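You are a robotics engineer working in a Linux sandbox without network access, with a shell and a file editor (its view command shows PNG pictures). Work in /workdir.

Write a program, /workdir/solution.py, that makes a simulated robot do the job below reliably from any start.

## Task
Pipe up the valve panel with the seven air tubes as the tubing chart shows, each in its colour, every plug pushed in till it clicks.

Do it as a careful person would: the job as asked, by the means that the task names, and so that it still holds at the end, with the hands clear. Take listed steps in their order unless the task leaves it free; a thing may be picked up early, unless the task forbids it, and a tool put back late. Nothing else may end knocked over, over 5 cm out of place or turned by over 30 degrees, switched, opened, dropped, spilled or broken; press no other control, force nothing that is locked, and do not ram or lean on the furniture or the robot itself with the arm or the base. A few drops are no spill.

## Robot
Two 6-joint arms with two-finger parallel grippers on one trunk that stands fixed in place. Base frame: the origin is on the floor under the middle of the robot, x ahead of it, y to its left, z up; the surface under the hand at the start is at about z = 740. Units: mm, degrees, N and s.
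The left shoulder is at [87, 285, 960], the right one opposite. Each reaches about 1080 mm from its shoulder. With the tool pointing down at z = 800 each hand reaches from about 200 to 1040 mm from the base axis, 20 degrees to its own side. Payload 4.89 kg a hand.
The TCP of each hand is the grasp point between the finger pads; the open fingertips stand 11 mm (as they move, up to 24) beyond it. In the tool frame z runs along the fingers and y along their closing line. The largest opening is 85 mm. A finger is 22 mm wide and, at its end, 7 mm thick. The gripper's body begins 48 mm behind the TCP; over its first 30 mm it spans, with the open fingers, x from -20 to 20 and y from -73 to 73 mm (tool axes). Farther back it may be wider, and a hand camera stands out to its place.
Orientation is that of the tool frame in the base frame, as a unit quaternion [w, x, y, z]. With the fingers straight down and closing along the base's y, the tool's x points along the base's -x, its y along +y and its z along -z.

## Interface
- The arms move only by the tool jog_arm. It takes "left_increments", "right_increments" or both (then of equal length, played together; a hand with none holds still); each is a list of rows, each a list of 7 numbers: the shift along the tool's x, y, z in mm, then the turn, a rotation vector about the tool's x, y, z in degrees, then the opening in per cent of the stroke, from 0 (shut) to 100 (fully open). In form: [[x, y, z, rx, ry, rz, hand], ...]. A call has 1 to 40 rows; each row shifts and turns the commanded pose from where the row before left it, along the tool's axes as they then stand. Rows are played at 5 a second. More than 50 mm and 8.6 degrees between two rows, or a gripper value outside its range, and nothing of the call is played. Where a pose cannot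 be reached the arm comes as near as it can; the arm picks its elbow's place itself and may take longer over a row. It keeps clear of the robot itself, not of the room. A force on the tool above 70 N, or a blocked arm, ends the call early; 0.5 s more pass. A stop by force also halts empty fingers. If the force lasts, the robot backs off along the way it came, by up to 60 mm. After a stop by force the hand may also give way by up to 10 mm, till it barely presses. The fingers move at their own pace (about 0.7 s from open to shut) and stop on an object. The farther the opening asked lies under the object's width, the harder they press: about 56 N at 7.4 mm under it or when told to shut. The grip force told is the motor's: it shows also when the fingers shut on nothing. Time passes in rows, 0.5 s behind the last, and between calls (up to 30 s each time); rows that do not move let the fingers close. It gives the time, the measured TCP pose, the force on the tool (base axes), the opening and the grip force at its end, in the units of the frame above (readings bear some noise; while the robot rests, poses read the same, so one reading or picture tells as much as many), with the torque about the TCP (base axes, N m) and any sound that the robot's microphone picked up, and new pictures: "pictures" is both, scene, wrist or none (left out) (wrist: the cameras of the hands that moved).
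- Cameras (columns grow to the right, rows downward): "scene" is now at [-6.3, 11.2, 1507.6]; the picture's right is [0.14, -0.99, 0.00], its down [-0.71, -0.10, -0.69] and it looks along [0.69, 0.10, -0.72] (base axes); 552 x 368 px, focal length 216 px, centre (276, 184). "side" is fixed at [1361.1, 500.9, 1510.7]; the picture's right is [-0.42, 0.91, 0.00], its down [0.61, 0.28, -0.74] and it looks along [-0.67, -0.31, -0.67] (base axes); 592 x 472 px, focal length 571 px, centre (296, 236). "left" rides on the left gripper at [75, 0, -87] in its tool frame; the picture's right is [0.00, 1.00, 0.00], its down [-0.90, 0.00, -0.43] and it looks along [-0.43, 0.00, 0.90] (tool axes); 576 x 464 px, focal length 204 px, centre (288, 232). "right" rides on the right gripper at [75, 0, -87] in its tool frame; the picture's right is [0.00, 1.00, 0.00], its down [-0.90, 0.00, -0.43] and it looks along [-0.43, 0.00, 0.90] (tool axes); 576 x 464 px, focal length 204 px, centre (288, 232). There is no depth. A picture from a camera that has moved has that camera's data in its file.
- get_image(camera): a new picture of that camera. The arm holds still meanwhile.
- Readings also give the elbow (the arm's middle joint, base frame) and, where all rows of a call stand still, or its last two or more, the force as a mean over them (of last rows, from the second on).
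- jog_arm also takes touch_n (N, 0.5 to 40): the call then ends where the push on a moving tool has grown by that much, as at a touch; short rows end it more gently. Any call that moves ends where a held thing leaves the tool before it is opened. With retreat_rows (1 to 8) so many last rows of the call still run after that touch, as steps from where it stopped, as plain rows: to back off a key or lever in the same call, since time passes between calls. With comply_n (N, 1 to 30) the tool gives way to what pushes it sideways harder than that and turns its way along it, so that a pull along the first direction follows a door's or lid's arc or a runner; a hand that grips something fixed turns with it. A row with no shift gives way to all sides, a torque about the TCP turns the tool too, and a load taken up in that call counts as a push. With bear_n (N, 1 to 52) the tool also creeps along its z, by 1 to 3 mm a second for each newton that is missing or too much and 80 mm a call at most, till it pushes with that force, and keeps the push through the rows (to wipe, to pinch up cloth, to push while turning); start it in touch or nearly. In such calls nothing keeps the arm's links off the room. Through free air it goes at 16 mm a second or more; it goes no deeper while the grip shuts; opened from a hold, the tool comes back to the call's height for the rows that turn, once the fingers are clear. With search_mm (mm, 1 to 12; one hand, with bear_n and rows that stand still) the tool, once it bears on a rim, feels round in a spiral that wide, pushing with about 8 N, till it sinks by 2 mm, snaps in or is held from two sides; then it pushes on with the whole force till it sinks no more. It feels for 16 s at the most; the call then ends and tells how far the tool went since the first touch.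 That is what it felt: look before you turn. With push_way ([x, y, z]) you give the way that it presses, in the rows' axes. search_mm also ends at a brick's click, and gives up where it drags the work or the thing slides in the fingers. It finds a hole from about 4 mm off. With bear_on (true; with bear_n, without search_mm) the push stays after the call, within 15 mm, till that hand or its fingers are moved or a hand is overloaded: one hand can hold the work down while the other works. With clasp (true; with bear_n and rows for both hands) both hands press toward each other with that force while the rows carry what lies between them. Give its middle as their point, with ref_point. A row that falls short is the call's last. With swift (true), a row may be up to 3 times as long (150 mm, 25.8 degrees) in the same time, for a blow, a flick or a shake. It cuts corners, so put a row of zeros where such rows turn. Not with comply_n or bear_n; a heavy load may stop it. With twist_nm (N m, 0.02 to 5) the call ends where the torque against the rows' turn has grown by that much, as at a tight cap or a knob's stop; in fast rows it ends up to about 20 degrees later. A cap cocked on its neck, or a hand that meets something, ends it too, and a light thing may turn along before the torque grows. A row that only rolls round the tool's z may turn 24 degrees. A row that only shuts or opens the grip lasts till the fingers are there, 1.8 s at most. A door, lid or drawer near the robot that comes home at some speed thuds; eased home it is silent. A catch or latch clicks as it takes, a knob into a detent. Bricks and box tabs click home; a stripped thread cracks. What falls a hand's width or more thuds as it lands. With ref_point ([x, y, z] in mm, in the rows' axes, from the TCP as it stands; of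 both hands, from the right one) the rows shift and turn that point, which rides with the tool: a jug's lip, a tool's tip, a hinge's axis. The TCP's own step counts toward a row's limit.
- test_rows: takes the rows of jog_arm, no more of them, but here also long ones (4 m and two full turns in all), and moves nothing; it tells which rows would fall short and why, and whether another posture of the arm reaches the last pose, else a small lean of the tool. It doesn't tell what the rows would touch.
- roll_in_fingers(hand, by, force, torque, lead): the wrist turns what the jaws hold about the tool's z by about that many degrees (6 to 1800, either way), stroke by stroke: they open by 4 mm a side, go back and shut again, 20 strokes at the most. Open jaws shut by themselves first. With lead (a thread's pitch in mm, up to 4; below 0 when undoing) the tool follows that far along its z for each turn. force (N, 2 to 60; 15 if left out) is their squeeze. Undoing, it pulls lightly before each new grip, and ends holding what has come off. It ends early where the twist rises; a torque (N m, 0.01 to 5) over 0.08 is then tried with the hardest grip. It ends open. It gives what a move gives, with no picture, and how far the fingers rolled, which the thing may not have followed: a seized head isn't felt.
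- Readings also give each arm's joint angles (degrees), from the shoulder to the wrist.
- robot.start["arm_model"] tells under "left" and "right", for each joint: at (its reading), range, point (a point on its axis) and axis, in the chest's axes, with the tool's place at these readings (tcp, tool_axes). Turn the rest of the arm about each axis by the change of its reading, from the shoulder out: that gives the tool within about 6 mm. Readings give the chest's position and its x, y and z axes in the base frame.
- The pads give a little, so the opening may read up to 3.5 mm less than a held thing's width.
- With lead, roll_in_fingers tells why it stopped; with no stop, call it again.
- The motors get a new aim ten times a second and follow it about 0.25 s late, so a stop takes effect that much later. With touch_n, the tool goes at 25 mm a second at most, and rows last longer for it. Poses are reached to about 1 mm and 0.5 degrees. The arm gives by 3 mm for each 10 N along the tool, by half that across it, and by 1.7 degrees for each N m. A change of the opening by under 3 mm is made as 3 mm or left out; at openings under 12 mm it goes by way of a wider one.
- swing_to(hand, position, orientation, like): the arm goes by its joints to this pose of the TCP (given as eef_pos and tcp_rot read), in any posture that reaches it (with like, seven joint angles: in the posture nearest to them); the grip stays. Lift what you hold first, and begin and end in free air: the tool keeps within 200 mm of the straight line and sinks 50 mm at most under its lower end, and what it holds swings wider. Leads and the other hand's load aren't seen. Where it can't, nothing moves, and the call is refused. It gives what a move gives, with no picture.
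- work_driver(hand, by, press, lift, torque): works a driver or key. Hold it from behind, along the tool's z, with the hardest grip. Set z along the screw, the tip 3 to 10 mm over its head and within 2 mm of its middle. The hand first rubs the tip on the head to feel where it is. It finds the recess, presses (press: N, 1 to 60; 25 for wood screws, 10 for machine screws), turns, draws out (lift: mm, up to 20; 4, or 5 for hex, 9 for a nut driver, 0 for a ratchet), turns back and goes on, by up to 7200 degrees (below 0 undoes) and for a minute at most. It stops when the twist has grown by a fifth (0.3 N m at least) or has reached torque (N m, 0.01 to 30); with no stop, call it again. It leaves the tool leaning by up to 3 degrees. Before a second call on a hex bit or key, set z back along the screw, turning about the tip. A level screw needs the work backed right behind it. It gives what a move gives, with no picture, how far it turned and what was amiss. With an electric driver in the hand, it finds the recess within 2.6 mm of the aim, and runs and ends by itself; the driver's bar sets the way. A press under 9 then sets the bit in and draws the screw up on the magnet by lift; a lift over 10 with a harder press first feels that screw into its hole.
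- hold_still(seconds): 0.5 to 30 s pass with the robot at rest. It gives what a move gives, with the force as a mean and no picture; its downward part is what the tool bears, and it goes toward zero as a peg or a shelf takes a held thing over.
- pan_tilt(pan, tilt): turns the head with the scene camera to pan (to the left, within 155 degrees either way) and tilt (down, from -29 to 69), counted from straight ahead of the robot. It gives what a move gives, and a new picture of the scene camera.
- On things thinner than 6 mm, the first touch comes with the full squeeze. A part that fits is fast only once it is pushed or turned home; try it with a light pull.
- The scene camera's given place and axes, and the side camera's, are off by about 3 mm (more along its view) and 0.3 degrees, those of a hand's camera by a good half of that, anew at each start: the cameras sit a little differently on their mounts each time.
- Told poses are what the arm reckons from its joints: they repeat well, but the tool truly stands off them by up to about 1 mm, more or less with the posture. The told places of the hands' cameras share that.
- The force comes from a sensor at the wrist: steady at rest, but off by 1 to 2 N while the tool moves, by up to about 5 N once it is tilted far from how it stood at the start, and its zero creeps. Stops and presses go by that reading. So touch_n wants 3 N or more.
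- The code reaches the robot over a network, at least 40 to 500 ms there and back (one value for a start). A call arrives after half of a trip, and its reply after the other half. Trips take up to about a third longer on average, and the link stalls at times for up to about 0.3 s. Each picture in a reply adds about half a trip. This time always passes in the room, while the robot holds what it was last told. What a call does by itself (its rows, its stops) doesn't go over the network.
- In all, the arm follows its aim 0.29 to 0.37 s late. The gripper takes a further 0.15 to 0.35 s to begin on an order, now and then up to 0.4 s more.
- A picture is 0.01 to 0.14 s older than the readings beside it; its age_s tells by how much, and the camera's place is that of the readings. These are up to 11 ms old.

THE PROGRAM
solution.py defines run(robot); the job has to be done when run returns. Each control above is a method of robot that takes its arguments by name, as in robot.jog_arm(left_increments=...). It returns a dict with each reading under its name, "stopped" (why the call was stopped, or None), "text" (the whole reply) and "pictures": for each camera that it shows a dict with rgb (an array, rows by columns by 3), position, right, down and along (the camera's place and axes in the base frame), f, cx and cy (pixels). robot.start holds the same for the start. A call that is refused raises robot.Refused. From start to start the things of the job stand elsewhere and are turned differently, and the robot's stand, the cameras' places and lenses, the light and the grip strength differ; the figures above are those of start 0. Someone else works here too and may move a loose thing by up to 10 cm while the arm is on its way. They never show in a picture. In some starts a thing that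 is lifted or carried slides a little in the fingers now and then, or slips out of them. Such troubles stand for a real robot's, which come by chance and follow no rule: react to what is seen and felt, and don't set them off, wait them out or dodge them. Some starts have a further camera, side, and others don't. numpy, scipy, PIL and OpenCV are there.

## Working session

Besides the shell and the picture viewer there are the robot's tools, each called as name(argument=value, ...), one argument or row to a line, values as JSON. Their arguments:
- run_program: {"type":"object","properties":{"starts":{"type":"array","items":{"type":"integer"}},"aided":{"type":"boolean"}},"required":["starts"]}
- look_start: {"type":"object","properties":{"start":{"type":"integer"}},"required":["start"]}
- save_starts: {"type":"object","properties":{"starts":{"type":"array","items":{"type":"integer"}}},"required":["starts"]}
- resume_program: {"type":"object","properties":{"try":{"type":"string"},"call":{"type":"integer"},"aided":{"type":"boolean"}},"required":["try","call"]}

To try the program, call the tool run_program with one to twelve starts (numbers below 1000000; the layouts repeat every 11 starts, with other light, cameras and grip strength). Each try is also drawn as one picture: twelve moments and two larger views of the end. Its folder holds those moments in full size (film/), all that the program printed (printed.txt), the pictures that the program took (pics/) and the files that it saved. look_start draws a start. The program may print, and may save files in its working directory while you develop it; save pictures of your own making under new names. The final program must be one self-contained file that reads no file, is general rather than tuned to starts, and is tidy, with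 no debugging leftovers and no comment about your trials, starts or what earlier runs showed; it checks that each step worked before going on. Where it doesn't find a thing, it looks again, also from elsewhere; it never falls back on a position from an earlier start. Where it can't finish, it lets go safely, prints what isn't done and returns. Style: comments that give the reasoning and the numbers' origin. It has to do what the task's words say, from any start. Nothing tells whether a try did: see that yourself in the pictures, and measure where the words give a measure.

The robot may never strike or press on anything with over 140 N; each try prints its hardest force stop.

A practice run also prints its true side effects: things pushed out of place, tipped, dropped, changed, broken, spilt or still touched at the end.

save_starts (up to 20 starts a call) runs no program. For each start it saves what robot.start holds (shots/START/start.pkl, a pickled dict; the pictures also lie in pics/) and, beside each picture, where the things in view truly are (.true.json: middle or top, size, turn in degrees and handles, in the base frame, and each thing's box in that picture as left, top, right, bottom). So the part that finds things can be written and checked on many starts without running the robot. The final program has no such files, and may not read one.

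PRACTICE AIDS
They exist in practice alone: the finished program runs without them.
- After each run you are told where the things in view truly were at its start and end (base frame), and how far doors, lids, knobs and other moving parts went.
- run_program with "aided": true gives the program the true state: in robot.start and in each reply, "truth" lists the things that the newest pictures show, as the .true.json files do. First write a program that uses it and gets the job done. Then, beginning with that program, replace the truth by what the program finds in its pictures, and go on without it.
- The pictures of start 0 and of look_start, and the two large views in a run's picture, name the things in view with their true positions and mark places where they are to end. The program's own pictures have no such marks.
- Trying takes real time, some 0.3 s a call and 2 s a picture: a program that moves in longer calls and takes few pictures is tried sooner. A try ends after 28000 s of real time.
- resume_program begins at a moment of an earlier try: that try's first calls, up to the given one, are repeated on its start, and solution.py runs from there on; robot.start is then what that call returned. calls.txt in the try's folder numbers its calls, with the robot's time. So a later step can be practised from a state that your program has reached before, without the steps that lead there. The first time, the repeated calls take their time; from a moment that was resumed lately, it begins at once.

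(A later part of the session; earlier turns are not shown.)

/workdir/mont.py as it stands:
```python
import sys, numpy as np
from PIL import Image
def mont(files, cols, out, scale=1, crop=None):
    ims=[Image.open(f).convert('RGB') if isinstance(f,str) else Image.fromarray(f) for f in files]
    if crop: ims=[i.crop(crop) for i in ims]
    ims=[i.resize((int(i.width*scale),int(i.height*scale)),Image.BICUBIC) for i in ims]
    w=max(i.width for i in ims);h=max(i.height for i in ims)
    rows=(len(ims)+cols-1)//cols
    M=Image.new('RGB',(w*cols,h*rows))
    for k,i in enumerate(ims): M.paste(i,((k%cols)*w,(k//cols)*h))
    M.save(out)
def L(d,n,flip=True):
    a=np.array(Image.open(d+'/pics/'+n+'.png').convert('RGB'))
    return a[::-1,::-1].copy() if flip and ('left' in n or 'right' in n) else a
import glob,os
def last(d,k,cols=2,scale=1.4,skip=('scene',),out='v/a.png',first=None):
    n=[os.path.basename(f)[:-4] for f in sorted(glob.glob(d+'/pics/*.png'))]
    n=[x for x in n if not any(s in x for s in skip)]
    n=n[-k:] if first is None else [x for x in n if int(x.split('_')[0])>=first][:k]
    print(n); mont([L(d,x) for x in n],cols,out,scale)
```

```bash
cd /workdir && cat exp/p1.py; ls exp runs; cat runs/009_start1/printed.txt | head -150
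```

```text
PORT={'IN':(0,35,-8),'OUT':(24,112,-3.5),'RO':(70,95,-2),'RS':(70,61,-2),'TO':(70,-50,-2),'TS':(70,-84,-2),'BO':(70,-195,-2),'BS':(70,-229,-2)}
for i,n in enumerate(['1A','1B','2A','2B','3A','3B']): PORT[n]=(0,-34*i,0)
AL=35
def run(robot):
    b=Bot(robot)
    try: job(b,robot)
    finally: b.save()
def job(b,robot):
    O=np.array([738.,-3,797])
    dt=np.array([np.sin(np.radians(AL)),0,np.cos(np.radians(AL))]); St=np.array([0,0,12])+8*dt
    T0=robot.start['truth']
    lying=[]
    for i,t in enumerate(T0):
        if 'air tube' in t['name'] and i+2<len(T0) and 'plug' in T0[i+2]['name']:
            ends=[]
            for p in T0[i+1:i+3]:
                c=np.array(p['centre']); k=min(t['corners'],key=lambda q:np.linalg.norm(c-q)); d=c-k; d[2]=0; d=unit(d)
                ends.append((c-7*d,d))
            lying.append((t['name'].split()[0],ends))
    def near(col,p):
        L=[t for t in b.last['truth'] if t['name']==col+' tube plug']
        t=min(L,key=lambda t:np.linalg.norm(t['centre']-p)); print('   truth',t['centre'],t['tilt'],t['yaw'],'expected',p); return np.array(t['centre'])
    AZ={'left':-45,'right':45}
    def grab(h,col,exp):
        az=AZ[h]; f=heading(az); R=attitude(az,AL)
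        b.move({h:(exp-R@St-60*f+10*Z,az,AL,60)},pictures='wrist',tag='look')
        near(col,exp); b.pic(h); S=near(col,exp)+7*Z; b.pic('side')
        b.move({h:(S-R@St-30*f,az,AL,45)},pictures='wrist',tag='look2'); S=near(col,S)+7*Z
        b.move({h:(S-R@St,az,AL)},step=15,pictures='wrist',tag='in'); near(col,S)
        b.move({h:b.here(h,gap=0)},pictures='wrist',tag='shut')
        c=near(col,S); p,R=b.pose(h); print('   in hand',R.T@(c-p)-7*dt,St)
        return R.T@(c-p)+19*dt
    for col,pl,pr,azl,azr in [('yellow','TS','3B',-75,10),('blue','TO','3A',-75,10),('yellow','2B','BS',-15,70),('blue','2A','BO',-15,70),('black','OUT','IN',-15,40)]:
        i=[c for c,e in lying].index(col); ends=lying.pop(i)[1]
        A='right' if col=='yellow' else 'left'; B=OTHER[A]; s=SIDE[A]
        S,d=max(ends,key=lambda e:s*e[0][1])
        az=np.degrees(np.arctan2(-d[1],-d[0]))
        b.move({A:(np.array([S[0],S[1],900]),az,0,35),B:(np.array([O[0]-150,-s*300,980]),AZ[B],AL,60)},pictures='wrist',tag='over')
        b.move({A:(np.array([S[0],S[1],775]),az,0)},pictures='wrist',tag='low')
        b.move({A:(np.array([S[0],S[1],760]),az,0)},step=3,ease=False,touch_n=5,tag='touch')
        b.move({A:b.here(A,gap=0)},tag='shut')
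        b.move({A:b.here(A,Z*200-d*70)},{A:b.here(A,Z*370-d*170)},step=35,tag='lift')
        H=np.array([O[0]-130,O[1]-60,850])
        pA=H-75*heading(AZ[A])+Z*280
        b.move({A:(pA,AZ[A],AL)},step=30,tag='station')
        tip={}
        tip[B]=grab(B,col,H)
        pB=b.cmd[B][0]
        b.move({B:(pB+Z*100,AZ[B],AL),A:(pB+Z*170+s*Y*150,AZ[A],AL)},{B:(pB+Z*215,AZ[B],AL),A:(pB+Z*60+s*Y*130,AZ[A],AL)},tag='seesaw',pictures='wrist'); b.pic('side')
        b.move({A:b.here(A,gap=60)},tag='release',pictures='wrist')
        tip[A]=grab(A,col,H+s*Y*55)
        az={'left':azl,'right':azr}; P={'left':O+PORT[pl],'right':O+PORT[pr]}
        G={h:P[h]-attitude(az[h],AL)@tip[h] for h in SIDE}
        b.move({h:(G[h]+Z*150-X*110,(az[h]+AZ[h])/2,AL) for h in SIDE},{h:(G[h]+Z*130,az[h],AL) for h in SIDE},pictures='wrist',tag='above'); b.pic('side')
        b.move({h:(G[h]+Z*8,az[h],AL) for h in SIDE},pictures='wrist',tag='hover'); b.pic('side')
        for h in SIDE:
            b.move({h:(G[h]-Z*11,az[h],AL)},step=5,ease=False,free=False,pictures='wrist',tag='probe')
            print('   depth',G[h]-b.pose(h)[0]); near(col,P[h])
            if (G[h]-b.pose(h)[0])[2]>2.5:
                o=b.move({h:(G[h]-Z*50,az[h],AL)},step=5,ease=False,free=False,touch_n=30,pictures='wrist',tag='push')
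            else:
                b.move({h:(G[h]-Z*2,az[h],AL)},step=5,ease=False,free=False,tag='ease')
                R=b.cmd[h][1]
                o=b.last=robot.jog_arm(**{h+'_increments':[[0]*7]*3},bear_n=42,search_mm=5,push_way=[float(v) for v in R.T@-Z],pictures='wrist'); b.log.append(o)
                b.cmd[h]=b.pose(h); print('   search',o['time'],o['stopped'],o.get('heard'),np.degrees(Rot.from_matrix(b.pose(h)[1]@R.T).as_rotvec()))
            print('   depth',G[h]-b.pose(h)[0]); near(col,P[h])
        b.move({h:b.here(h,gap=22) for h in SIDE},tag='open')
        b.move({h:b.here(h,-heading(az[h])*45+Z*25) for h in SIDE},{h:b.here(h,-heading(az[h])*150+Z*150) for h in SIDE},step=30,pictures='wrist',tag='back'); b.pic('side')
exp:
e1.py
e2.py
e3.py
e4.py
e5.py
e6.py
e7.py
lib.py
lib2.py
p1.py

runs:
002_start0
003_start1
004_start1
005_start1
006_start1
007_start1
008_start1
009_start1
010_start0
010_start10
010_start2
010_start3
010_start5
010_start6
010_start7
010_start9
#1 over left t 4.8 [587.7 300.9 979.9] err [-0.3  0.9 -0.1] [-45.  35.] F [ 0.3  0.  -0.9] gap 60.3  
#1 over right t 4.8 [ 721.1 -453.7  899.9] err [ 0.  -0.4 -0.1] [105.9   0. ] F [-1.1 -0.2  0.6] gap 34.8  
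#2 low right t 7.0 [ 721.1 -452.5  774.8] err [ 0.   0.8 -0.2] [105.9   0. ] F [-0.3  0.   0.8] gap 34.8  
#3 touch right t 9.1 [ 721.1 -453.2  762.5] err [0.  0.1 2.5] [105.9   0.3] F [ 0.1 -0.1  0.8] gap 34.8  stopped in row 5 (right hand): the force on the tool changed by as much as was asked; the 
#4 shut right t 10.9 [ 721.4 -452.9  763.8] err [0.3 0.3 1.3] [105.9   0.3] F [1.  0.5 3.3] gap 12.7  
#5 lift right t 15.6 [ 673.1 -288.  1131.6] err [-1.4  1.6 -1.6] [105.9   0.3] F [-0.2  0.2 -0.2] gap 12.7  
#6 station right t 19.3 [ 553.9 -115.2 1128. ] err [-1.1  0.8 -2. ] [45. 35.] F [0.2 0.7 0.7] gap 12.7  
#7 look left t 22.6 [561.3 -15.6 876.6] err [ 0.6  0.1 -1.2] [-45.  35.] F [ 1.   1.1 -0.7] gap 60.3  
   truth [611.0, -66.0, 844.0] 2 -138.0 expected [608. -63. 850.]
   truth [611.0, -66.0, 844.0] 2 -138.0 expected [608. -63. 850.]
#10 look2 left t 25.1 [585.5 -39.3 868.4] err [ 0.6  0.6 -0.4] [-45.  35.] F [ 0.9  0.7 -0.6] gap 45.2  
   truth [610.0, -65.0, 844.0] 2 -138.0 expected [611. -66. 851.]
#11 in left t 26.7 [605.4 -59.4 868.4] err [ 0.3  0.7 -0.4] [-45.  35.] F [ 0.2  0.8 -1. ] gap 45.2  
   truth [610.0, -65.0, 844.0] 2 -138.0 expected [610. -65. 851.]
#12 shut left t 28.7 [605.5 -59.2 868.4] err [ 0.2  0.6 -0.2] [-45.  35.] F [ 0.1  0.8 -1.3] gap 12.7  
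   truth [611.0, -64.0, 844.0] 1 -137.0 expected [610. -65. 851.]
   in hand [ 4.   0.5 18.5] [ 4.6  0.  18.6]
#13 seesaw left t 31.5 [ 605.6  -60.  1083.4] err [ 0.2 -0.5 -0.1] [-45.  35.] F [ 0.9  0.8 -1.5] gap 12.7  
#13 seesaw right t 31.5 [ 606.1 -189.5  928. ] err [ 0.7 -0.  -0.5] [45. 35.] F [-1.   1.7  1. ] gap 12.7  
#15 release right t 34.1 [ 606.1 -189.7  928. ] err [ 0.4 -0.2 -0.3] [45. 35.] F [-0.9  1.8  1.5] gap 60.3  
#16 look right t 35.8 [ 561.3 -166.1  877.5] err [ 0.6 -0.8 -0.3] [45. 35.] F [-0.4  1.5  0.8] gap 60.3  
   truth [609.0, -102.0, 831.0] 22 -68.0 expected [ 608. -118.  850.]
   truth [609.0, -102.0, 831.0] 22 -68.0 expected [ 608. -118.  850.]
#19 look2 right t 38.5 [ 583.  -128.1  855.5] err [ 0.1 -0.  -0.3] [45. 35.] F [-0.6  1.8  0.4] gap 45.2  
   truth [609.0, -102.0, 831.0] 22 -68.0 expected [ 609. -102.  838.]
#20 in right t 40.1 [ 604.5 -106.9  855.5] err [ 0.4 -0.  -0.3] [45. 35.] F [-0.7  1.9  1. ] gap 45.2  
   truth [609.0, -102.0, 831.0] 22 -68.0 expected [ 609. -102.  838.]
#21 shut right t 42.3 [ 604.4 -106.9  855.4] err [ 0.1 -0.  -0.3] [45. 35.] F [-0.6  1.7  0.9] gap 12.7  
   truth [611.0, -102.0, 829.0] 9 -75.0 expected [ 609. -102.  838.]
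   in hand [ 4.5 -1.  20.6] [ 4.6  0.  18.6]
#22 above left t 45.3 [805.9 -79.2 968.4] err [0.2 0.8 0. ] [-75.  35.] F [ 0.2  0.7 -0.2] gap 12.7  
#22 above right t 45.3 [ 728.7 -172.7  973.3] err [-1.1  0.7  0.9] [10. 35.] F [-0.5  2.2  0.2] gap 12.7  
#24 hover left t 47.8 [805.  -79.9 846.6] err [-0.7  0.1  0.2] [-75.  35.] F [ 0.9  0.8 -0.1] gap 12.7  
#24 hover right t 47.8 [ 730.4 -173.3  851. ] err [0.6 0.1 0.6] [10. 35.] F [-0.4  1.8  0.7] gap 12.7  
#26 probe left t 50.0 [805.3 -80.4 831.6] err [-0.4 -0.4  4.2] [-75.  35.] F [-2.3  1.7  6.8] gap 12.7  
   depth [0.4 0.4 6.8]
   truth [808.0, -87.0, 807.0] 3 -166.0 expected [808. -87. 795.]
#27 push left t 52.1 [805.2 -80.8 823.5] err [-0.5 -0.8 35.1] [-75.   35.8] F [ 0.4 -2.3  2.1] gap 12.7 snap stopped in row 7 (left hand): the force on the tool changed by as much as was asked; the c
   depth [ 0.5  0.8 14.9]
   truth [808.0, -87.0, 800.0] 0 -166.0 expected [808. -87. 795.]
#28 probe right t 53.9 [ 729.8 -173.6  841.8] err [-0.  -0.2 10.4] [10. 35.] F [-5.2  0.8 19.2] gap 12.7  
   depth [0.  0.2 0.6]
   truth [738.0, -173.0, 816.0] 10 -110.0 expected [ 738. -173.  797.]
#29 ease right t 55.4 [ 730.2 -173.6  841.9] err [ 0.4 -0.2  1.5] [10. 35.] F [-0.2  2.   3.1] gap 12.7  
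   search 62.4 stopped in row 3 (right hand): it sank and bears again, or is held from two sides; the commanded pose is now the measured one None [-0.8 -0.1 -1.6]
   depth [0.  0.2 9.8]
   truth [737.0, -173.0, 807.0] 3 -109.0 expected [ 738. -173.  797.]
#31 open left t 64.7 [805.3 -81.1 823.6] err [ 0.1 -0.3  0.1] [-75.   35.8] F [ 0.5  0.5 -0.1] gap 22.4  
#31 open right t 64.7 [ 730.2 -173.9  834.9] err [ 0.4 -0.3  2.3] [10. 35.] F [-0.4  1.9  0.7] gap 22.4  
#32 back left t 68.0 [766.8  62.2 974.4] err [ 0.4 -1.7  0.9] [-75.   35.8] F [ 0.9 -0.1 -0.7] gap 22.4  
#32 back right t 68.0 [ 583.  -199.8  985. ] err [ 0.7 -0.   1.2] [10. 35.] F [-0.2  1.5  0.2] gap 22.4  
#34 over left t 71.6 [645.8 350.4 904.2] err [-1.9 -0.6  4.2] [-92.4  -0.5] F [ 0.3 -0.5 -0.4] gap 35.6  
#34 over right t 71.6 [ 588.4 -300.2  980.5] err [ 0.4 -0.2  0.5] [45. 35.] F [-0.1  2.5  0.4] gap 60.3  
#35 low left t 73.8 [647.8 350.9 774.7] err [ 0.1 -0.1 -0.3] [-92.7   0. ] F [ 0.1  0.1 -0.3] gap 35.6  
#36 touch left t 75.9 [648.3 350.4 762.5] err [ 0.6 -0.6  2.5] [-92.4   0. ] F [0.1 0.2 0.1] gap 35.1  stopped in row 5 (left hand): the force on the tool changed by as much as was asked; the c
#37 shut left t 77.7 [648.3 350.7 763.6] err [0.  0.3 1.1] [-92.4   0. ] F [ 1.2 -0.2  2.4] gap 12.7  
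#38 lift left t 82.4 [ 639.2  181.  1132.2] err [-1.   0.3 -0.8] [-92.4   0. ] F [-0.2  0.4 -1.4] gap 12.7  
#39 station left t 85.7 [ 553.4   -9.5 1129.6] err [-1.6  0.5 -0.4] [-45.  35.] F [ 1.   0.8 -1.4] gap 12.7  
#40 look right t 88.2 [ 561.4 -109.9  878.4] err [0.7 0.4 0.6] [45. 35.] F [-0.3  1.7  1.4] gap 60.3  
   truth [610.0, -55.0, 846.0] 3 -42.0 expected [608. -63. 850.]
   truth [610.0, -56.0, 846.0] 2 -42.0 expected [608. -63. 850.]
#43 look2 right t 90.7 [584.4 -82.  871.1] err [0.5 0.1 0.3] [45. 35.] F [0.2 1.5 0.7] gap 45.2  
   truth [609.0, -58.0, 846.0] 2 -43.0 expected [610. -56. 853.]
#44 in right t 92.3 [604.2 -62.8 871. ] err [0.1 0.1 0.2] [45. 35.] F [-0.2  1.8  1.3] gap 45.2  
   truth [609.0, -58.0, 846.0] 2 -43.0 expected [609. -58. 853.]
#45 shut right t 94.5 [604.9 -62.8 870.6] err [ 0.7  0.  -0.3] [45. 35.] F [-0.6  1.1  1. ] gap 12.7  
   truth [610.0, -59.0, 846.0] 0 -44.0 expected [609. -58. 853.]
   in hand [ 5.  -0.9 18. ] [ 4.6  0.  18.6]
#46 seesaw left t 97.3 [603.7  67.1 930.7] err [-0.8 -0.1 -0.1] [-45.  35.] F [ 0.7  0.4 -1.2] gap 12.7  
#46 seesaw right t 97.3 [ 605.   -62.8 1086. ] err [0.5 0.  0.2] [45. 35.] F [0.4 1.7 0.8] gap 12.7  
#48 release left t 99.7 [603.7  67.4 930.8] err [-0.4  0.3  0.1] [-45.  35.] F [ 0.7  0.3 -1. ] gap 60.3  
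#49 look left t 101.4 [560.4  39.4 877.5] err [-0.3  0.1 -0.3] [-45.  35.] F [ 1.3  0.7 -0.8] gap 60.3  
   truth [607.0, -22.0, 833.0] 22 -113.0 expected [608.  -8. 850.]
   truth [607.0, -22.0, 833.0] 22 -113.0 expected [608.  -8. 850.]
#52 look2 left t 104.2 [580.4   4.  857.8] err [-0.5 -0.1 -0. ] [-45.  35.] F [ 0.8  1.2 -0.8] gap 45.5  
   truth [607.0, -21.0, 832.0] 22 -113.0 expected [607. -22. 840.]
#53 in left t 105.8 [602.1 -16.2 856.5] err [-0.  -0.1 -0.3] [-45.  35.] F [ 0.7  0.8 -1.2] gap 45.2  
   truth [607.0, -21.0, 832.0] 22 -113.0 expected [607. -21. 839.]
#54 shut left t 107.8 [602.1 -16.2 856.6] err [-0.  -0.  -0.1] [-45.  35.] F [ 0.4  0.7 -1.4] gap 12.7  
   truth [609.0, -22.0, 830.0] 9 -106.0 expected [607. -21. 839.]
   in hand [ 3.9  0.9 21.2] [ 4.6  0.  18.6]
#55 above left t 110.8 [804.4 -45.1 970.9] err [-0.4 -0.5  0.3] [-75.  35.] F [ 0.1  0.  -0.9] gap 12.7  
#55 above right t 110.8 [ 731.  -139.9  970.4] err [-0.7 -0.7 -0.2] [10. 35.] F [-0.1  2.5  0.4] gap 12.7  
#57 hover left t 113.2 [804.9 -45.2 848.5] err [ 0.1 -0.6 -0.1] [-75.  35.] F [ 0.2  0.5 -0.7] gap 12.7  
#57 hover right t 113.2 [ 732.  -139.4  849.2] err [ 0.3 -0.2  0.6] [10. 35.] F [-0.3  1.6  1.3] gap 12.7  
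#59 probe left t 115.4 [804.8 -44.8 840. ] err [ 0.  -0.2 10.4] [-75.  35.] F [-2.8  2.2 17.3] gap 12.7  
   depth [-0.   0.2  0.6]
   truth [808.0, -53.0, 814.0] 9 -136.0 expected [808. -53. 795.]
#60 ease left t 116.9 [804.9 -45.1 840.1] err [ 0.1 -0.5  1.5] [-75.  35.] F [0.9 0.2 2.3] gap 12.7  
   search 128.1 stopped in row 3 (left hand): it sank and bears again, or is held from two sides; the commanded pose is now the measured one None [-1.   1.7  1.7]
   depth [-0.9 -1.5  5.8]
   truth [808.0, -51.0, 809.0] 8 -136.0 expected [808. -53. 795.]
#62 probe right t 129.9 [ 731.6 -139.9  835.6] err [-0.1 -0.7  6. ] [10. 35.] F [-1.3  1.3 11.6] gap 12.7  
   depth [0.1 0.7 5. ]
   truth [738.0, -139.0, 811.0] 1 -79.0 expected [ 738. -139.  797.]
#63 push right t 131.9 [ 731.5 -139.9  827.1] err [-0.2 -0.7 36.5] [ 9.7 35.7] F [ 0.8  1.9 -3.8] gap 12.7 snap stopped in row 6 (right hand): the force on the tool changed by as much as was asked; the 
   depth [ 0.2  0.7 13.5]
   truth [738.0, -139.0, 802.0] 1 -79.0 expected [ 738. -139.  797.]
#64 open left t 134.6 [806.6 -43.3 834. ] err [ 0.9 -0.2 -0.8] [-75.  35.] F [ 0.2  0.3 -0.9] gap 22.4  
#64 open right t 134.6 [ 731.7 -140.   830.1] err [ 0.2 -0.1  3. ] [ 9.7 34.9] F [-1.1  3.   0.7] gap 22.4  
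#65 back left t 137.9 [767.7 101.4 984.4] err [ 0.4 -0.3  0. ] [-75.  35.] F [ 0.3  0.5 -1.1] gap 22.4  
#65 back right t 137.9 [ 583.5 -165.5  979.9] err [-0.5  0.5 -0.2] [ 9.7 34.9] F [0.2 2.5 1.2] gap 22.4  
#67 over left t 142.4 [588.2 300.3 979.4] err [ 0.2  0.3 -0.6] [-45.  35.] F [ 1.  -0.3 -1.3] gap 60.3  
#67 over right t 142.4 [ 566.  -371.3  900. ] err [ 0.6 -0.2  0. ] [78.7  0. ] F [-0.2  0.   1.2] gap 35.6  
#68 low right t 144.5 [ 565.9 -371.4  775.4] err [ 0.5 -0.3  0.4] [78.7  0. ] F [-0.1  0.1  0.5] gap 35.6  
#69 touch right t 146.8 [ 565.8 -371.9  762.7] err [ 0.4 -0.8  2.7] [78.8 -0.2] F [0.2 0.1 1.8] gap 35.6  stopped in row 6 (right hand): the force on the tool changed by as much as was asked; the 
#70 shut right t 148.5 [ 565.7 -371.7  763.8] err [-0.1  0.2  1.1] [78.8 -0.2] F [-1.1  0.3  3.5] gap 12.7  
#71 lift right t 153.2 [ 598.2 -205.1 1132.6] err [-0.9  0.  -0.7] [78.8 -0.2] F [-0.5  0.6  0.7] gap 12.7  
#72 station right t 156.1 [ 554.5 -116.3 1129.5] err [-0.5 -0.3 -0.5] [45. 35.] F [-0.1  2.5  1.2] gap 12.7  
#73 look left t 159.4 [558.9 -16.  877.3] err [-1.8 -0.3 -0.5] [-45.  35.] F [ 0.9  0.5 -1.1] gap 60.3  
   truth [611.0, -66.0, 827.0] 3 -137.0 expected [608. -63. 850.]
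   truth [611.0, -66.0, 827.0] 3 -137.0 expected [608. -63. 850.]
#76 look2 left t 161.9 [583.3 -39.5 851.9] err [-1.6  0.4  0.1] [-45.  35.] F [ 0.9  1.  -0.7] gap 45.2  
   truth [611.0, -64.0, 827.0] 2 -137.0 expected [611. -66. 834.]
#77 in left t 163.5 [605.9 -59.  851.3] err [-0.2  0.1 -0.5] [-45.  35.] F [ 0.5  0.6 -1.1] gap 45.2  
   truth [611.0, -64.0, 827.0] 2 -137.0 expected [611. -64. 834.]
#78 shut left t 165.4 [605.9 -59.  851.4] err [-0.1  0.1 -0.2] [-45.  35.] F [ 0.5  0.6 -1.3] gap 12.7  
   truth [611.0, -63.0, 827.0] 1 -137.0 expected [611. -64. 834.]
   in hand [ 4.6  0.9 18. ] [ 4.6  0.  18.6]
#79 seesaw left t 168.4 [ 606.   -59.2 1066.8] err [ 0.  -0.2  0.3] [-45.  35.] F [ 0.5  0.2 -2.3] gap 12.7  
#79 seesaw right t 168.4 [ 605.2 -188.4  911.4] err [-0.8  0.6 -0.1] [45. 35.] F [-0.3  1.7  1.3] gap 12.7  
#81 release right t 170.8 [ 605.4 -188.8  911.4] err [-0.2 -0.1 -0. ] [45. 35.] F [-0.1  1.4  1.5] gap 60.1  
#82 look right t 172.4 [ 561.6 -165.5  877.5] err [ 0.9 -0.2 -0.3] [45. 35.] F [0.  1.6 1.3] gap 60.1  
   truth [614.0, -101.0, 811.0] 6 -61.0 expected [ 608. -118.  850.]
   truth [613.0, -102.0, 811.0] 6 -61.0 expected [ 608. -118.  850.]
#85 look2 right t 174.6 [ 586.9 -127.6  835.6] err [-0.   0.5 -0.2] [45. 35.] F [-0.4  1.9  1.4] gap 44.7  
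   truth [613.0, -102.0, 811.0] 6 -61.0 expected [ 613. -102.  818.]
#86 in right t 176.2 [ 608.2 -107.4  836.1] err [ 0.1 -0.5  0.3] [45. 35.] F [-0.2  1.8  0.7] gap 45.2  
   truth [613.0, -102.0, 811.0] 6 -61.0 expected [ 613. -102.  818.]
#87 shut right t 178.2 [ 608.1 -106.9  836. ] err [-0.1  0.2  0. ] [45. 35.] F [-0.6  1.5  0.8] gap 12.7  
   truth [613.0, -102.0, 811.0] 0 -62.0 expected [ 613. -102.  818.]
   in hand [ 4.7  0.  18.7] [ 4.6  0.  18.6]
#88 above left t 181.6 [ 731.3 -104.5  970.1] err [-0.2 -0.4 -0.3] [-15.  35.] F [ 1.1  0.3 -2. ] gap 12.7  
#88 above right t 181.6 [ 805.6 -238.   969.4] err [-0.   0.5  0.4] [70. 35.] F [-0.4  1.5  1.4] gap 1.6  
#90 hover left t 184.0 [ 731.4 -104.7  848.3] err [-0.1 -0.6 -0.1] [-15.  35.] F [ 1.5  0.3 -1.3] gap 12.7  
#90 hover right t 184.0 [ 806.  -238.2  847. ] err [ 0.4  0.3 -0. ] [70. 35.] F [-0.5  1.6  1.7] gap 1.6  
#92 probe left t 186.2 [ 730.7 -104.7  833.9] err [-0.8 -0.6  4.5] [-15.  35.] F [-1.1  2.   6.9] gap 12.7  
   depth [0.8 0.6 6.5]
   truth [738.0, -105.0, 809.0] 1 -107.0 expected [ 738. -105.  797.]
#93 push left t 188.3 [ 731.  -104.5  825.9] err [-0.5 -0.4 35.5] [-15.2  35.6] F [ 1.1  0.3 -7.7] gap 12.7 snap stopped in row 6 (left hand): the force on the tool changed by as much as was asked; the c
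   depth [ 0.5  0.4 14.5]
   truth [738.0, -105.0, 802.0] 1 -107.0 expected [ 738. -105.  797.]
#94 probe right t 190.1 [ 805.4 -238.2  827.4] err [-0.2  0.3 -0.6] [70. 35.] F [0.1 1.4 1.9] gap 1.6  
   depth [ 0.2 -0.3 11.6]
   truth [766.0, -266.0, 755.0] 90 -108.0 expected [ 808. -232.  795.]
#95 push right t 192.2 [ 805.8 -238.2  820.7] err [ 0.2  0.3 31.7] [70.  35.3] F [-0.4  1.9  4.3] gap 1.6  stopped in row 6 (right hand): the force on the tool changed by as much as was asked; the 
   depth [-0.2 -0.3 18.3]
   truth [764.0, -267.0, 755.0] 90 -116.0 expected [ 808. -232.  795.]
#96 open left t 194.6 [ 731.9 -104.6  826.1] err [ 0.9 -0.1  0.2] [-15.2  35.6] F [ 1.4  0.7 -1.3] gap 22.4  
#96 open right t 194.6 [ 805.7 -238.5  819.9] err [-0.1 -0.3 -0.8] [70.  35.3] F [-0.6  1.4  1.7] gap 21.6  
```

View /workdir/start0/pics/000_side.png

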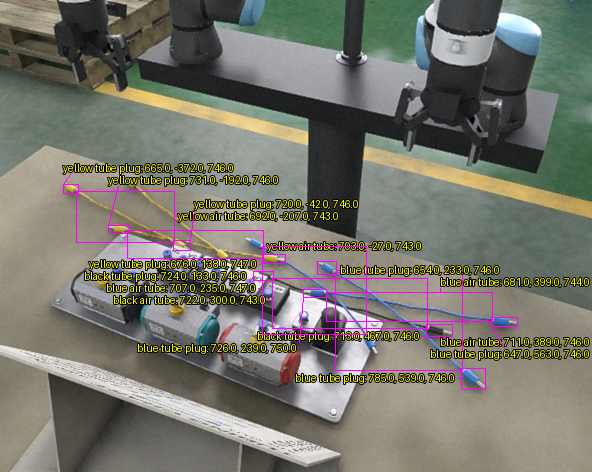

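```bash
cd /workdir && ls runs/009_start1 runs/009_start1/pics | head -150; sed -n 150,300p runs/009_start1/printed.txt | cut -c1-200
```

```text
runs/009_start1:
calls.txt
film
film.png
log.pkl
pics
printed.txt
solution.py

runs/009_start1/pics:
000_left.json
000_left.png
000_right.json
000_right.png
000_scene.json
000_scene.png
000_side.json
000_side.png
001_left.json
001_left.png
001_right.json
001_right.png
002_right.json
002_right.png
009_left.json
009_left.png
011_left.json
011_left.png
012_side.json
012_side.png
013_left.json
013_left.png
014_left.json
014_left.png
015_left.json
015_left.png
017_left.json
017_left.png
017_right.json
017_right.png
018_side.json
018_side.png
019_right.json
019_right.png
021_right.json
021_right.png
022_right.json
022_right.png
023_side.json
023_side.png
024_right.json
024_right.png
025_right.json
025_right.png
027_right.json
027_right.png
028_left.json
028_left.png
028_right.json
028_right.png
030_side.json
030_side.png
031_left.json
031_left.png
031_right.json
031_right.png
032_side.json
032_side.png
033_left.json
033_left.png
034_left.json
034_left.png
036_right.json
036_right.png
038_right.json
038_right.png
041_left.json
041_left.png
041_right.json
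041_right.png
043_side.json
043_side.png
044_left.json
044_left.png
044_right.json
044_right.png
045_left.json
045_left.png
052_right.json
052_right.png
054_right.json
054_right.png
055_side.json
055_side.png
056_right.json
056_right.png
057_right.json
057_right.png
058_right.json
058_right.png
060_left.json
060_left.png
060_right.json
060_right.png
061_side.json
061_side.png
062_left.json
062_left.png
064_left.json
064_left.png
065_left.json
065_left.png
066_side.json
066_side.png
067_left.json
067_left.png
068_left.json
068_left.png
070_left.json
070_left.png
071_left.json
071_left.png
071_right.json
071_right.png
072_side.json
072_side.png
073_left.json
073_left.png
073_right.json
073_right.png
075_side.json
075_side.png
076_left.json
076_left.png
078_left.json
078_left.png
080_right.json
080_right.png
081_right.json
081_right.png
083_left.json
083_left.png
083_right.json
083_right.png
085_side.json
085_side.png
086_left.json
086_left.png
086_right.json
086_right.png
#96 open right t 194.6 [ 805.7 -238.5  819.9] err [-0.1 -0.3 -0.8] [70.  35.3] F [-0.6  1.4  1.7] gap 21.6  
#97 back left t 198.2 [659.3 -86.3 905. ] err [ 72.7 -20.6 -71. ] [-17.   37.5] F [ 21.3  -7.2 -10.8] gap 22.1  stopped in row 10 (left hand): the force on the tool passed its limit at 93 N (the readi
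#97 back right t 198.2 [ 771.5 -334.9  912.1] err [ 17.1  44.4 -58.2] [69.9 35.5] F [0.2 0.4 1.1] gap 21.6  stopped in row 10 (left hand): the force on the tool passed its limit at 93 N (the reading
#99 over left t 201.4 [663.3 -71.9 895.2] err [  73.6 -395.9   -4.8] [-26.6  36.4] F [ 14.7 -19.9  -9.2] gap 33.5  stopped in row 5 (left hand): the force on the tool passed its limit at 116 N (the re
#99 over right t 201.4 [ 755.6 -331.7  918.2] err [167.6 -31.7 -61.8] [67.7 35.6] F [0.5 1.8 1.8] gap 59.5  stopped in row 5 (left hand): the force on the tool passed its limit at 116 N (the reading
#100 low left t 203.7 [664.9 -53.7 874.9] err [  75.2 -377.7   99.9] [-40.6  37.5] F [ 10.6 -17.8  -3.9] gap 34.3  stopped in row 5 (left hand): the force on the tool passed its limit at 116 N (the re
#104 touch left t 234.2 [582.1 332.8 771.6] err [-7.6  8.8 11.6] [-91.9  -1. ] F [ 0.2 -0.2 -0.9] gap 35.6  
#105 shut left t 236.0 [582.8 332.8 776. ] err [0.7 0.  4.4] [-91.9  -1. ] F [-0.6 -0.2  8. ] gap 0.0  
#106 lift left t 237.5 [581.  314.9 822. ] err [   6.3  151.9 -324. ] [-91.9  -1.5] F [-0.1  1.1 -1.8] gap 0.0  stopped in row 4 (left hand): the held thing left the tool; the commanded pose is now th
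#107 station left t 243.0 [ 554.9   -9.9 1129.9] err [-0.1  0.1 -0.1] [-45.  35.] F [ 0.6  0.9 -2.1] gap 0.0  
#108 look right t 245.9 [ 559.6 -109.9  878. ] err [-1.1  0.4  0.2] [45. 35.] F [-0.5  1.4  0.6] gap 59.5  
   truth [586.0, -3.0, 747.0] 90 180.0 expected [608. -63. 850.]
   truth [586.0, -3.0, 747.0] 90 180.0 expected [608. -63. 850.]
#111 look2 right t 248.6 [559.5 -28.9 772.1] err [-0.4  0.2  0.3] [45. 35.] F [0.1 1.2 0.6] gap 44.7  
   truth [586.0, -3.0, 747.0] 90 180.0 expected [586.  -3. 754.]
#112 in right t 250.4 [581.   -8.3 771.8] err [-0.1 -0.4 -0. ] [45. 35.] F [0.  1.8 1.4] gap 44.7  
   truth [586.0, -3.0, 747.0] 90 180.0 expected [586.  -3. 754.]
#113 shut right t 252.4 [580.8  -8.7 775.6] err [-0.3 -0.6  3.8] [45.2 35.2] F [-1.2  0.5  9.1] gap 0.0  
   truth [589.0, 0.0, 746.0] 90 -144.0 expected [586.  -3. 754.]
   in hand [ 3.3  0.4 25.3] [ 4.6  0.  18.6]
#114 seesaw left t 254.0 [ 564.1   45.3 1062.2] err [-16.7 -76.  226.6] [-45.3  34.8] F [ 0.6  0.3 -1.3] gap 0.0  stopped in row 4 (right hand): the held thing left the tool; the commanded pose is now
#114 seesaw right t 254.0 [580.7  -8.1 808.4] err [  -0.1    0.6 -182.2] [45.3 34.9] F [0.  1.9 0.6] gap 0.0  stopped in row 4 (right hand): the held thing left the tool; the commanded pose is now the
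#116 release left t 256.3 [ 564.1   45.3 1062.1] err [ 0.   0.  -0.1] [-45.3  34.8] F [ 0.9  0.5 -1.3] gap 60.1  
#117 look left t 258.7 [560.7  39.7 877.7] err [-0.   0.4 -0.1] [-45.  35.] F [ 0.4  0.9 -1.2] gap 60.1  
   truth [590.0, 0.0, 746.0] 90 -15.0 expected [608.  -8. 850.]
   truth [590.0, 0.0, 746.0] 90 -15.0 expected [608.  -8. 850.]
#120 look2 left t 261.2 [563.4  25.4 771. ] err [-0.5 -0.7  0.2] [-45.  35.] F [ 0.5  0.6 -1.4] gap 44.7  
   truth [590.0, 0.0, 746.0] 90 -15.0 expected [590.   0. 753.]
#121 in left t 262.9 [584.    5.7 770.5] err [-1.1  0.8 -0.3] [-45.  35.] F [-3.1  4.9 -2.1] gap 44.7  
   truth [604.0, -13.0, 747.0] 93 -7.0 expected [590.   0. 753.]
#122 shut left t 264.9 [582.    4.9 769.5] err [-2.6 -0.4 -1.2] [-45.  35.] F [-6.4  2.6 -3.6] gap 0.0  
   truth [600.0, -19.0, 747.0] 91 1.0 expected [590.   0. 753.]
   in hand [-15.4  -4.   29.7] [ 4.6  0.  18.6]
#123 above left t 268.6 [712.9 -58.5 969. ] err [2.5 0.9 0.5] [-15.  35.] F [ 1.   0.7 -1.7] gap 0.0  
#123 above right t 268.6 [ 804.1 -209.   973.8] err [-0.2  0.3  0.2] [70. 35.] F [-0.3  1.5  1.3] gap 0.0  
#125 hover left t 271.1 [711.5 -60.1 846.9] err [ 1.1 -0.7  0.4] [-15.  35.] F [ 1.   0.9 -1. ] gap 0.0  
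#125 hover right t 271.1 [ 804.4 -209.2  851.8] err [0.1 0.1 0.2] [70. 35.] F [-0.3  0.5  1. ] gap 0.0  
#127 probe left t 273.5 [710.7 -59.5 827.5] err [ 0.3 -0.1  0. ] [-15.  35.] F [ 0.9  0.8 -1.5] gap 0.0  
   depth [-0.3  0.1 11. ]
   truth [738.0, -139.0, 802.0] 0 -78.0 expected [738. -71. 797.]
#128 push left t 276.2 [709.8 -59.1 809. ] err [-0.6  0.3 20.5] [-15.1  36.3] F [0.  1.4 1.7] gap 0.0  stopped in row 8 (left hand): the force on the tool changed by as much as was asked; the c
   depth [ 0.6 -0.3 29.5]
   truth [738.0, -139.0, 802.0] 0 -78.0 expected [738. -71. 797.]
#129 probe right t 278.0 [ 804.2 -209.1  832.9] err [-0.1  0.2  0.3] [70. 35.] F [-0.8  0.   1.4] gap 0.0  
   depth [ 0.1 -0.2 10.7]
   truth [738.0, -139.0, 802.0] 0 -78.0 expected [ 808. -198.  795.]
#130 push right t 280.3 [ 804.  -209.3  820.3] err [-0.3 -0.  26.7] [69.9 35.1] F [-2.4  1.8  6.3] gap 0.0  stopped in row 8 (right hand): the force on the tool changed by as much as was asked; the 
   depth [ 0.3  0.  23.3]
   truth [738.0, -139.0, 802.0] 0 -78.0 expected [ 808. -198.  795.]
#131 open left t 282.2 [709.4 -59.  808.2] err [-0.4  0.1 -0.8] [-15.1  36.3] F [ 0.8  0.8 -1.4] gap 22.1  
#131 open right t 282.2 [ 804.3 -209.4  819.2] err [ 0.3 -0.1 -1.1] [69.9 35.1] F [0.3 0.3 1.3] gap 22.1  
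#132 back left t 285.5 [567.7 -20.3 961. ] err [ 3.  -0.1  2.4] [-15.   35.3] F [ 1.2  0.6 -2.3] gap 22.1  
#132 back right t 285.5 [ 752.1 -349.1  969.8] err [-0.7  1.2  0. ] [69.9 35.1] F [-0.3  0.4  1.3] gap 22.1  
#134 over left t 290.1 [673.5 297.4 900.1] err [0.5 0.4 0.1] [-90.   0.] F [-0.7 -0.3 -1.2] gap 34.8  
#134 over right t 290.1 [ 588.  -299.7  979.9] err [ 0.   0.3 -0.1] [45. 35.] F [0.8 1.  1.1] gap 60.1  
#135 low left t 292.2 [673.1 297.3 775.3] err [0.1 0.3 0.3] [-90.   0.] F [-0.4  0.3 -0.2] gap 34.8  
#136 touch left t 294.4 [673.  297.1 762.4] err [0.  0.1 2.4] [-90.   0.] F [-1.6  1.1  4.1] gap 34.8  
#137 shut left t 296.1 [673.2 297.  763.5] err [ 0.2 -0.1  2.3] [-90.   0.] F [-0.9  0.9  7.1] gap 12.7  
#138 lift left t 300.8 [ 673.4  125.8 1129.8] err [ 0.3 -1.2 -2.5] [-90.   0.] F [-0.2  0.6 -1.8] gap 12.7  
#139 station left t 303.9 [ 555.    -9.6 1129.1] err [ 0.   0.4 -0.9] [-45.  35.] F [ 1.1  1.5 -1.8] gap 12.7  
#140 look right t 306.4 [ 560.9 -109.8  876.7] err [ 0.2  0.5 -1.1] [45. 35.] F [0.  1.8 1.9] gap 60.1  
   truth [615.0, -58.0, 841.0] 2 -42.0 expected [608. -63. 850.]
   truth [614.0, -59.0, 841.0] 2 -42.0 expected [608. -63. 850.]
#143 look2 right t 308.9 [587.6 -85.1 865.2] err [-0.3 -0.  -0.6] [45. 35.] F [-0.2  1.3  1. ] gap 44.7  
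   truth [612.0, -61.0, 841.0] 2 -42.0 expected [614. -59. 848.]
#144 in right t 310.5 [607.2 -66.  865.6] err [ 0.1 -0.1 -0.2] [45. 35.] F [-0.5  1.4  1.2] gap 44.7  
   truth [612.0, -61.0, 841.0] 2 -42.0 expected [612. -61. 848.]
#145 shut right t 312.3 [607.2 -66.1 865.5] err [ 0.  -0.2 -0.2] [45. 35.] F [-0.5  1.6  1.1] gap 12.7  
   truth [613.0, -62.0, 841.0] 0 -43.0 expected [612. -61. 848.]
   in hand [ 4.3 -1.1 18.4] [ 4.6  0.  18.6]
#146 seesaw left t 315.1 [606.3  63.9 925. ] err [-0.9 -0.1 -0.6] [-45.  35.] F [ 0.8  1.  -0.7] gap 12.7  
#146 seesaw right t 315.1 [ 607.4  -65.  1080. ] err [ 0.2  1.  -0.6] [45. 35.] F [-0.6  1.1  0.3] gap 12.7  
#148 release left t 317.6 [606.3  64.1 925.1] err [-0.4  0.2 -0.2] [-45.  35.] F [ 0.9  0.6 -1. ] gap 60.3  
#149 look left t 319.2 [560.7  39.5 877.8] err [-0.   0.2 -0. ] [-45.  35.] F [ 0.8  0.3 -0.9] gap 60.1  
   truth [617.0, -23.0, 825.0] 18 -122.0 expected [608.  -8. 850.]
   truth [617.0, -21.0, 825.0] 18 -122.0 expected [608.  -8. 850.]
#152 look2 left t 321.3 [591.2   5.5 849.6] err [ 0.3  0.4 -0.2] [-45.  35.] F [ 0.1  0.5 -1.6] gap 45.2  
   truth [617.0, -21.0, 825.0] 18 -122.0 expected [617. -21. 832.]
#153 in left t 323.0 [612.6 -15.8 849.7] err [ 0.5  0.3 -0.1] [-45.  35.] F [ 0.5  0.5 -1.5] gap 45.2  
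   truth [617.0, -21.0, 824.0] 17 -122.0 expected [617. -21. 832.]
#154 shut left t 325.1 [612.5 -15.8 849.7] err [ 0.1  0.2 -0.1] [-45.  35.] F [ 0.7  0.6 -1.7] gap 12.7  
   truth [618.0, -20.0, 823.0] 5 -114.0 expected [617. -21. 832.]
   in hand [ 5.7  0.9 20.1] [ 4.6  0.  18.6]
#155 above left t 328.2 [755.2 109.7 969. ] err [ 0.1 -0.3 -0.2] [-15.  35.] F [ 0.7  0.7 -1.9] gap 12.7  
#155 above right t 328.2 [732.8  28.4 962.4] err [ 0.9  0.1 -0.1] [40. 35.] F [-0.3  1.3  0.7] gap 12.7  
#157 hover left t 330.7 [754.7 109.1 846.8] err [-0.4 -0.9 -0.4] [-15.  35.] F [ 1.2  0.3 -1.8] gap 12.7  
#157 hover right t 330.7 [732.4  27.5 840. ] err [ 0.5 -0.8 -0.5] [40. 35.] F [-0.2  2.4  1.3] gap 12.7  
#159 probe left t 332.9 [754.2 109.7 838.3] err [-0.9 -0.3 10.1] [-15.  35.] F [-5.   1.9 17.3] gap 12.7  
   depth [0.9 0.3 0.9]
   truth [762.0, 109.0, 811.0] 5 -85.0 expected [762.  109.  793.5]
#160 ease left t 334.3 [754.6 109.6 838.3] err [-0.5 -0.4  1.1] [-15.  35.] F [-1.5  0.6  2.6] gap 12.7  
   search 340.3 stopped in row 3 (left hand): it sank and bears again, or is held from two sides; the commanded pose is now the measured one snap [-1.2 -5.  -0.1]
   depth [ 2.  -0.1 15.4]
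   truth [762.0, 109.0, 798.0] 1 -84.0 expected [762.  109.  793.5]
#162 probe right t 342.1 [732.   27.8 825.2] err [ 0.1 -0.5  3.7] [40. 35.] F [-1.7  0.8  8.8] gap 12.7  
   depth [-0.1  0.5  7.3]
   truth [738.0, 32.0, 801.0] 1 -50.0 expected [738.  32. 789.]
#163 push right t 344.1 [732.1  27.8 818.8] err [ 0.2 -0.5 36.3] [40.  35.6] F [0.9 1.9 1.5] gap 12.7 snap stopped in row 6 (right hand): the force on the tool changed by as much as was asked; the 
   depth [-0.2  0.5 13.7]
   truth [738.0, 32.0, 794.0] 1 -50.0 expected [738.  32. 789.]
#164 open left t 346.0 [753.4 109.9 822.8] err [ 0.3 -0.2 -1. ] [-15.  35.] F [ 1.3  0.1 -1.8] gap 22.4  
#164 open right t 346.0 [732.   27.8 818.3] err [-0.1  0.  -0.5] [40.  35.6] F [-0.1  1.9  0.9] gap 22.4  
#165 back left t 349.3 [609.8 149.6 973. ] err [ 1.4  0.8 -0.3] [-15.  35.] F [ 1.5 -0.2 -2.1] gap 22.4  
#165 back right t 349.3 [618.3 -67.4 970.1] err [1.2 1.2 1.6] [40.  35.6] F [-0.3  1.5  0.7] gap 22.4  
```

```bash
cd /workdir && python -c "
from mont import *
d='runs/009_start1'
mont([L(d,n) for n in ['012_side','018_side','023_side','030_side','032_side','043_side','061_side','066_side','075_side']],3,'v/a.png',1.05)
mont([L(d,n) for n in ['009_left','013_left','014_left','015_left','021_right','024_right','031_left','031_right','033_left']],3,'v/b.png',1.05)
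"
```

```text
(no output)
```

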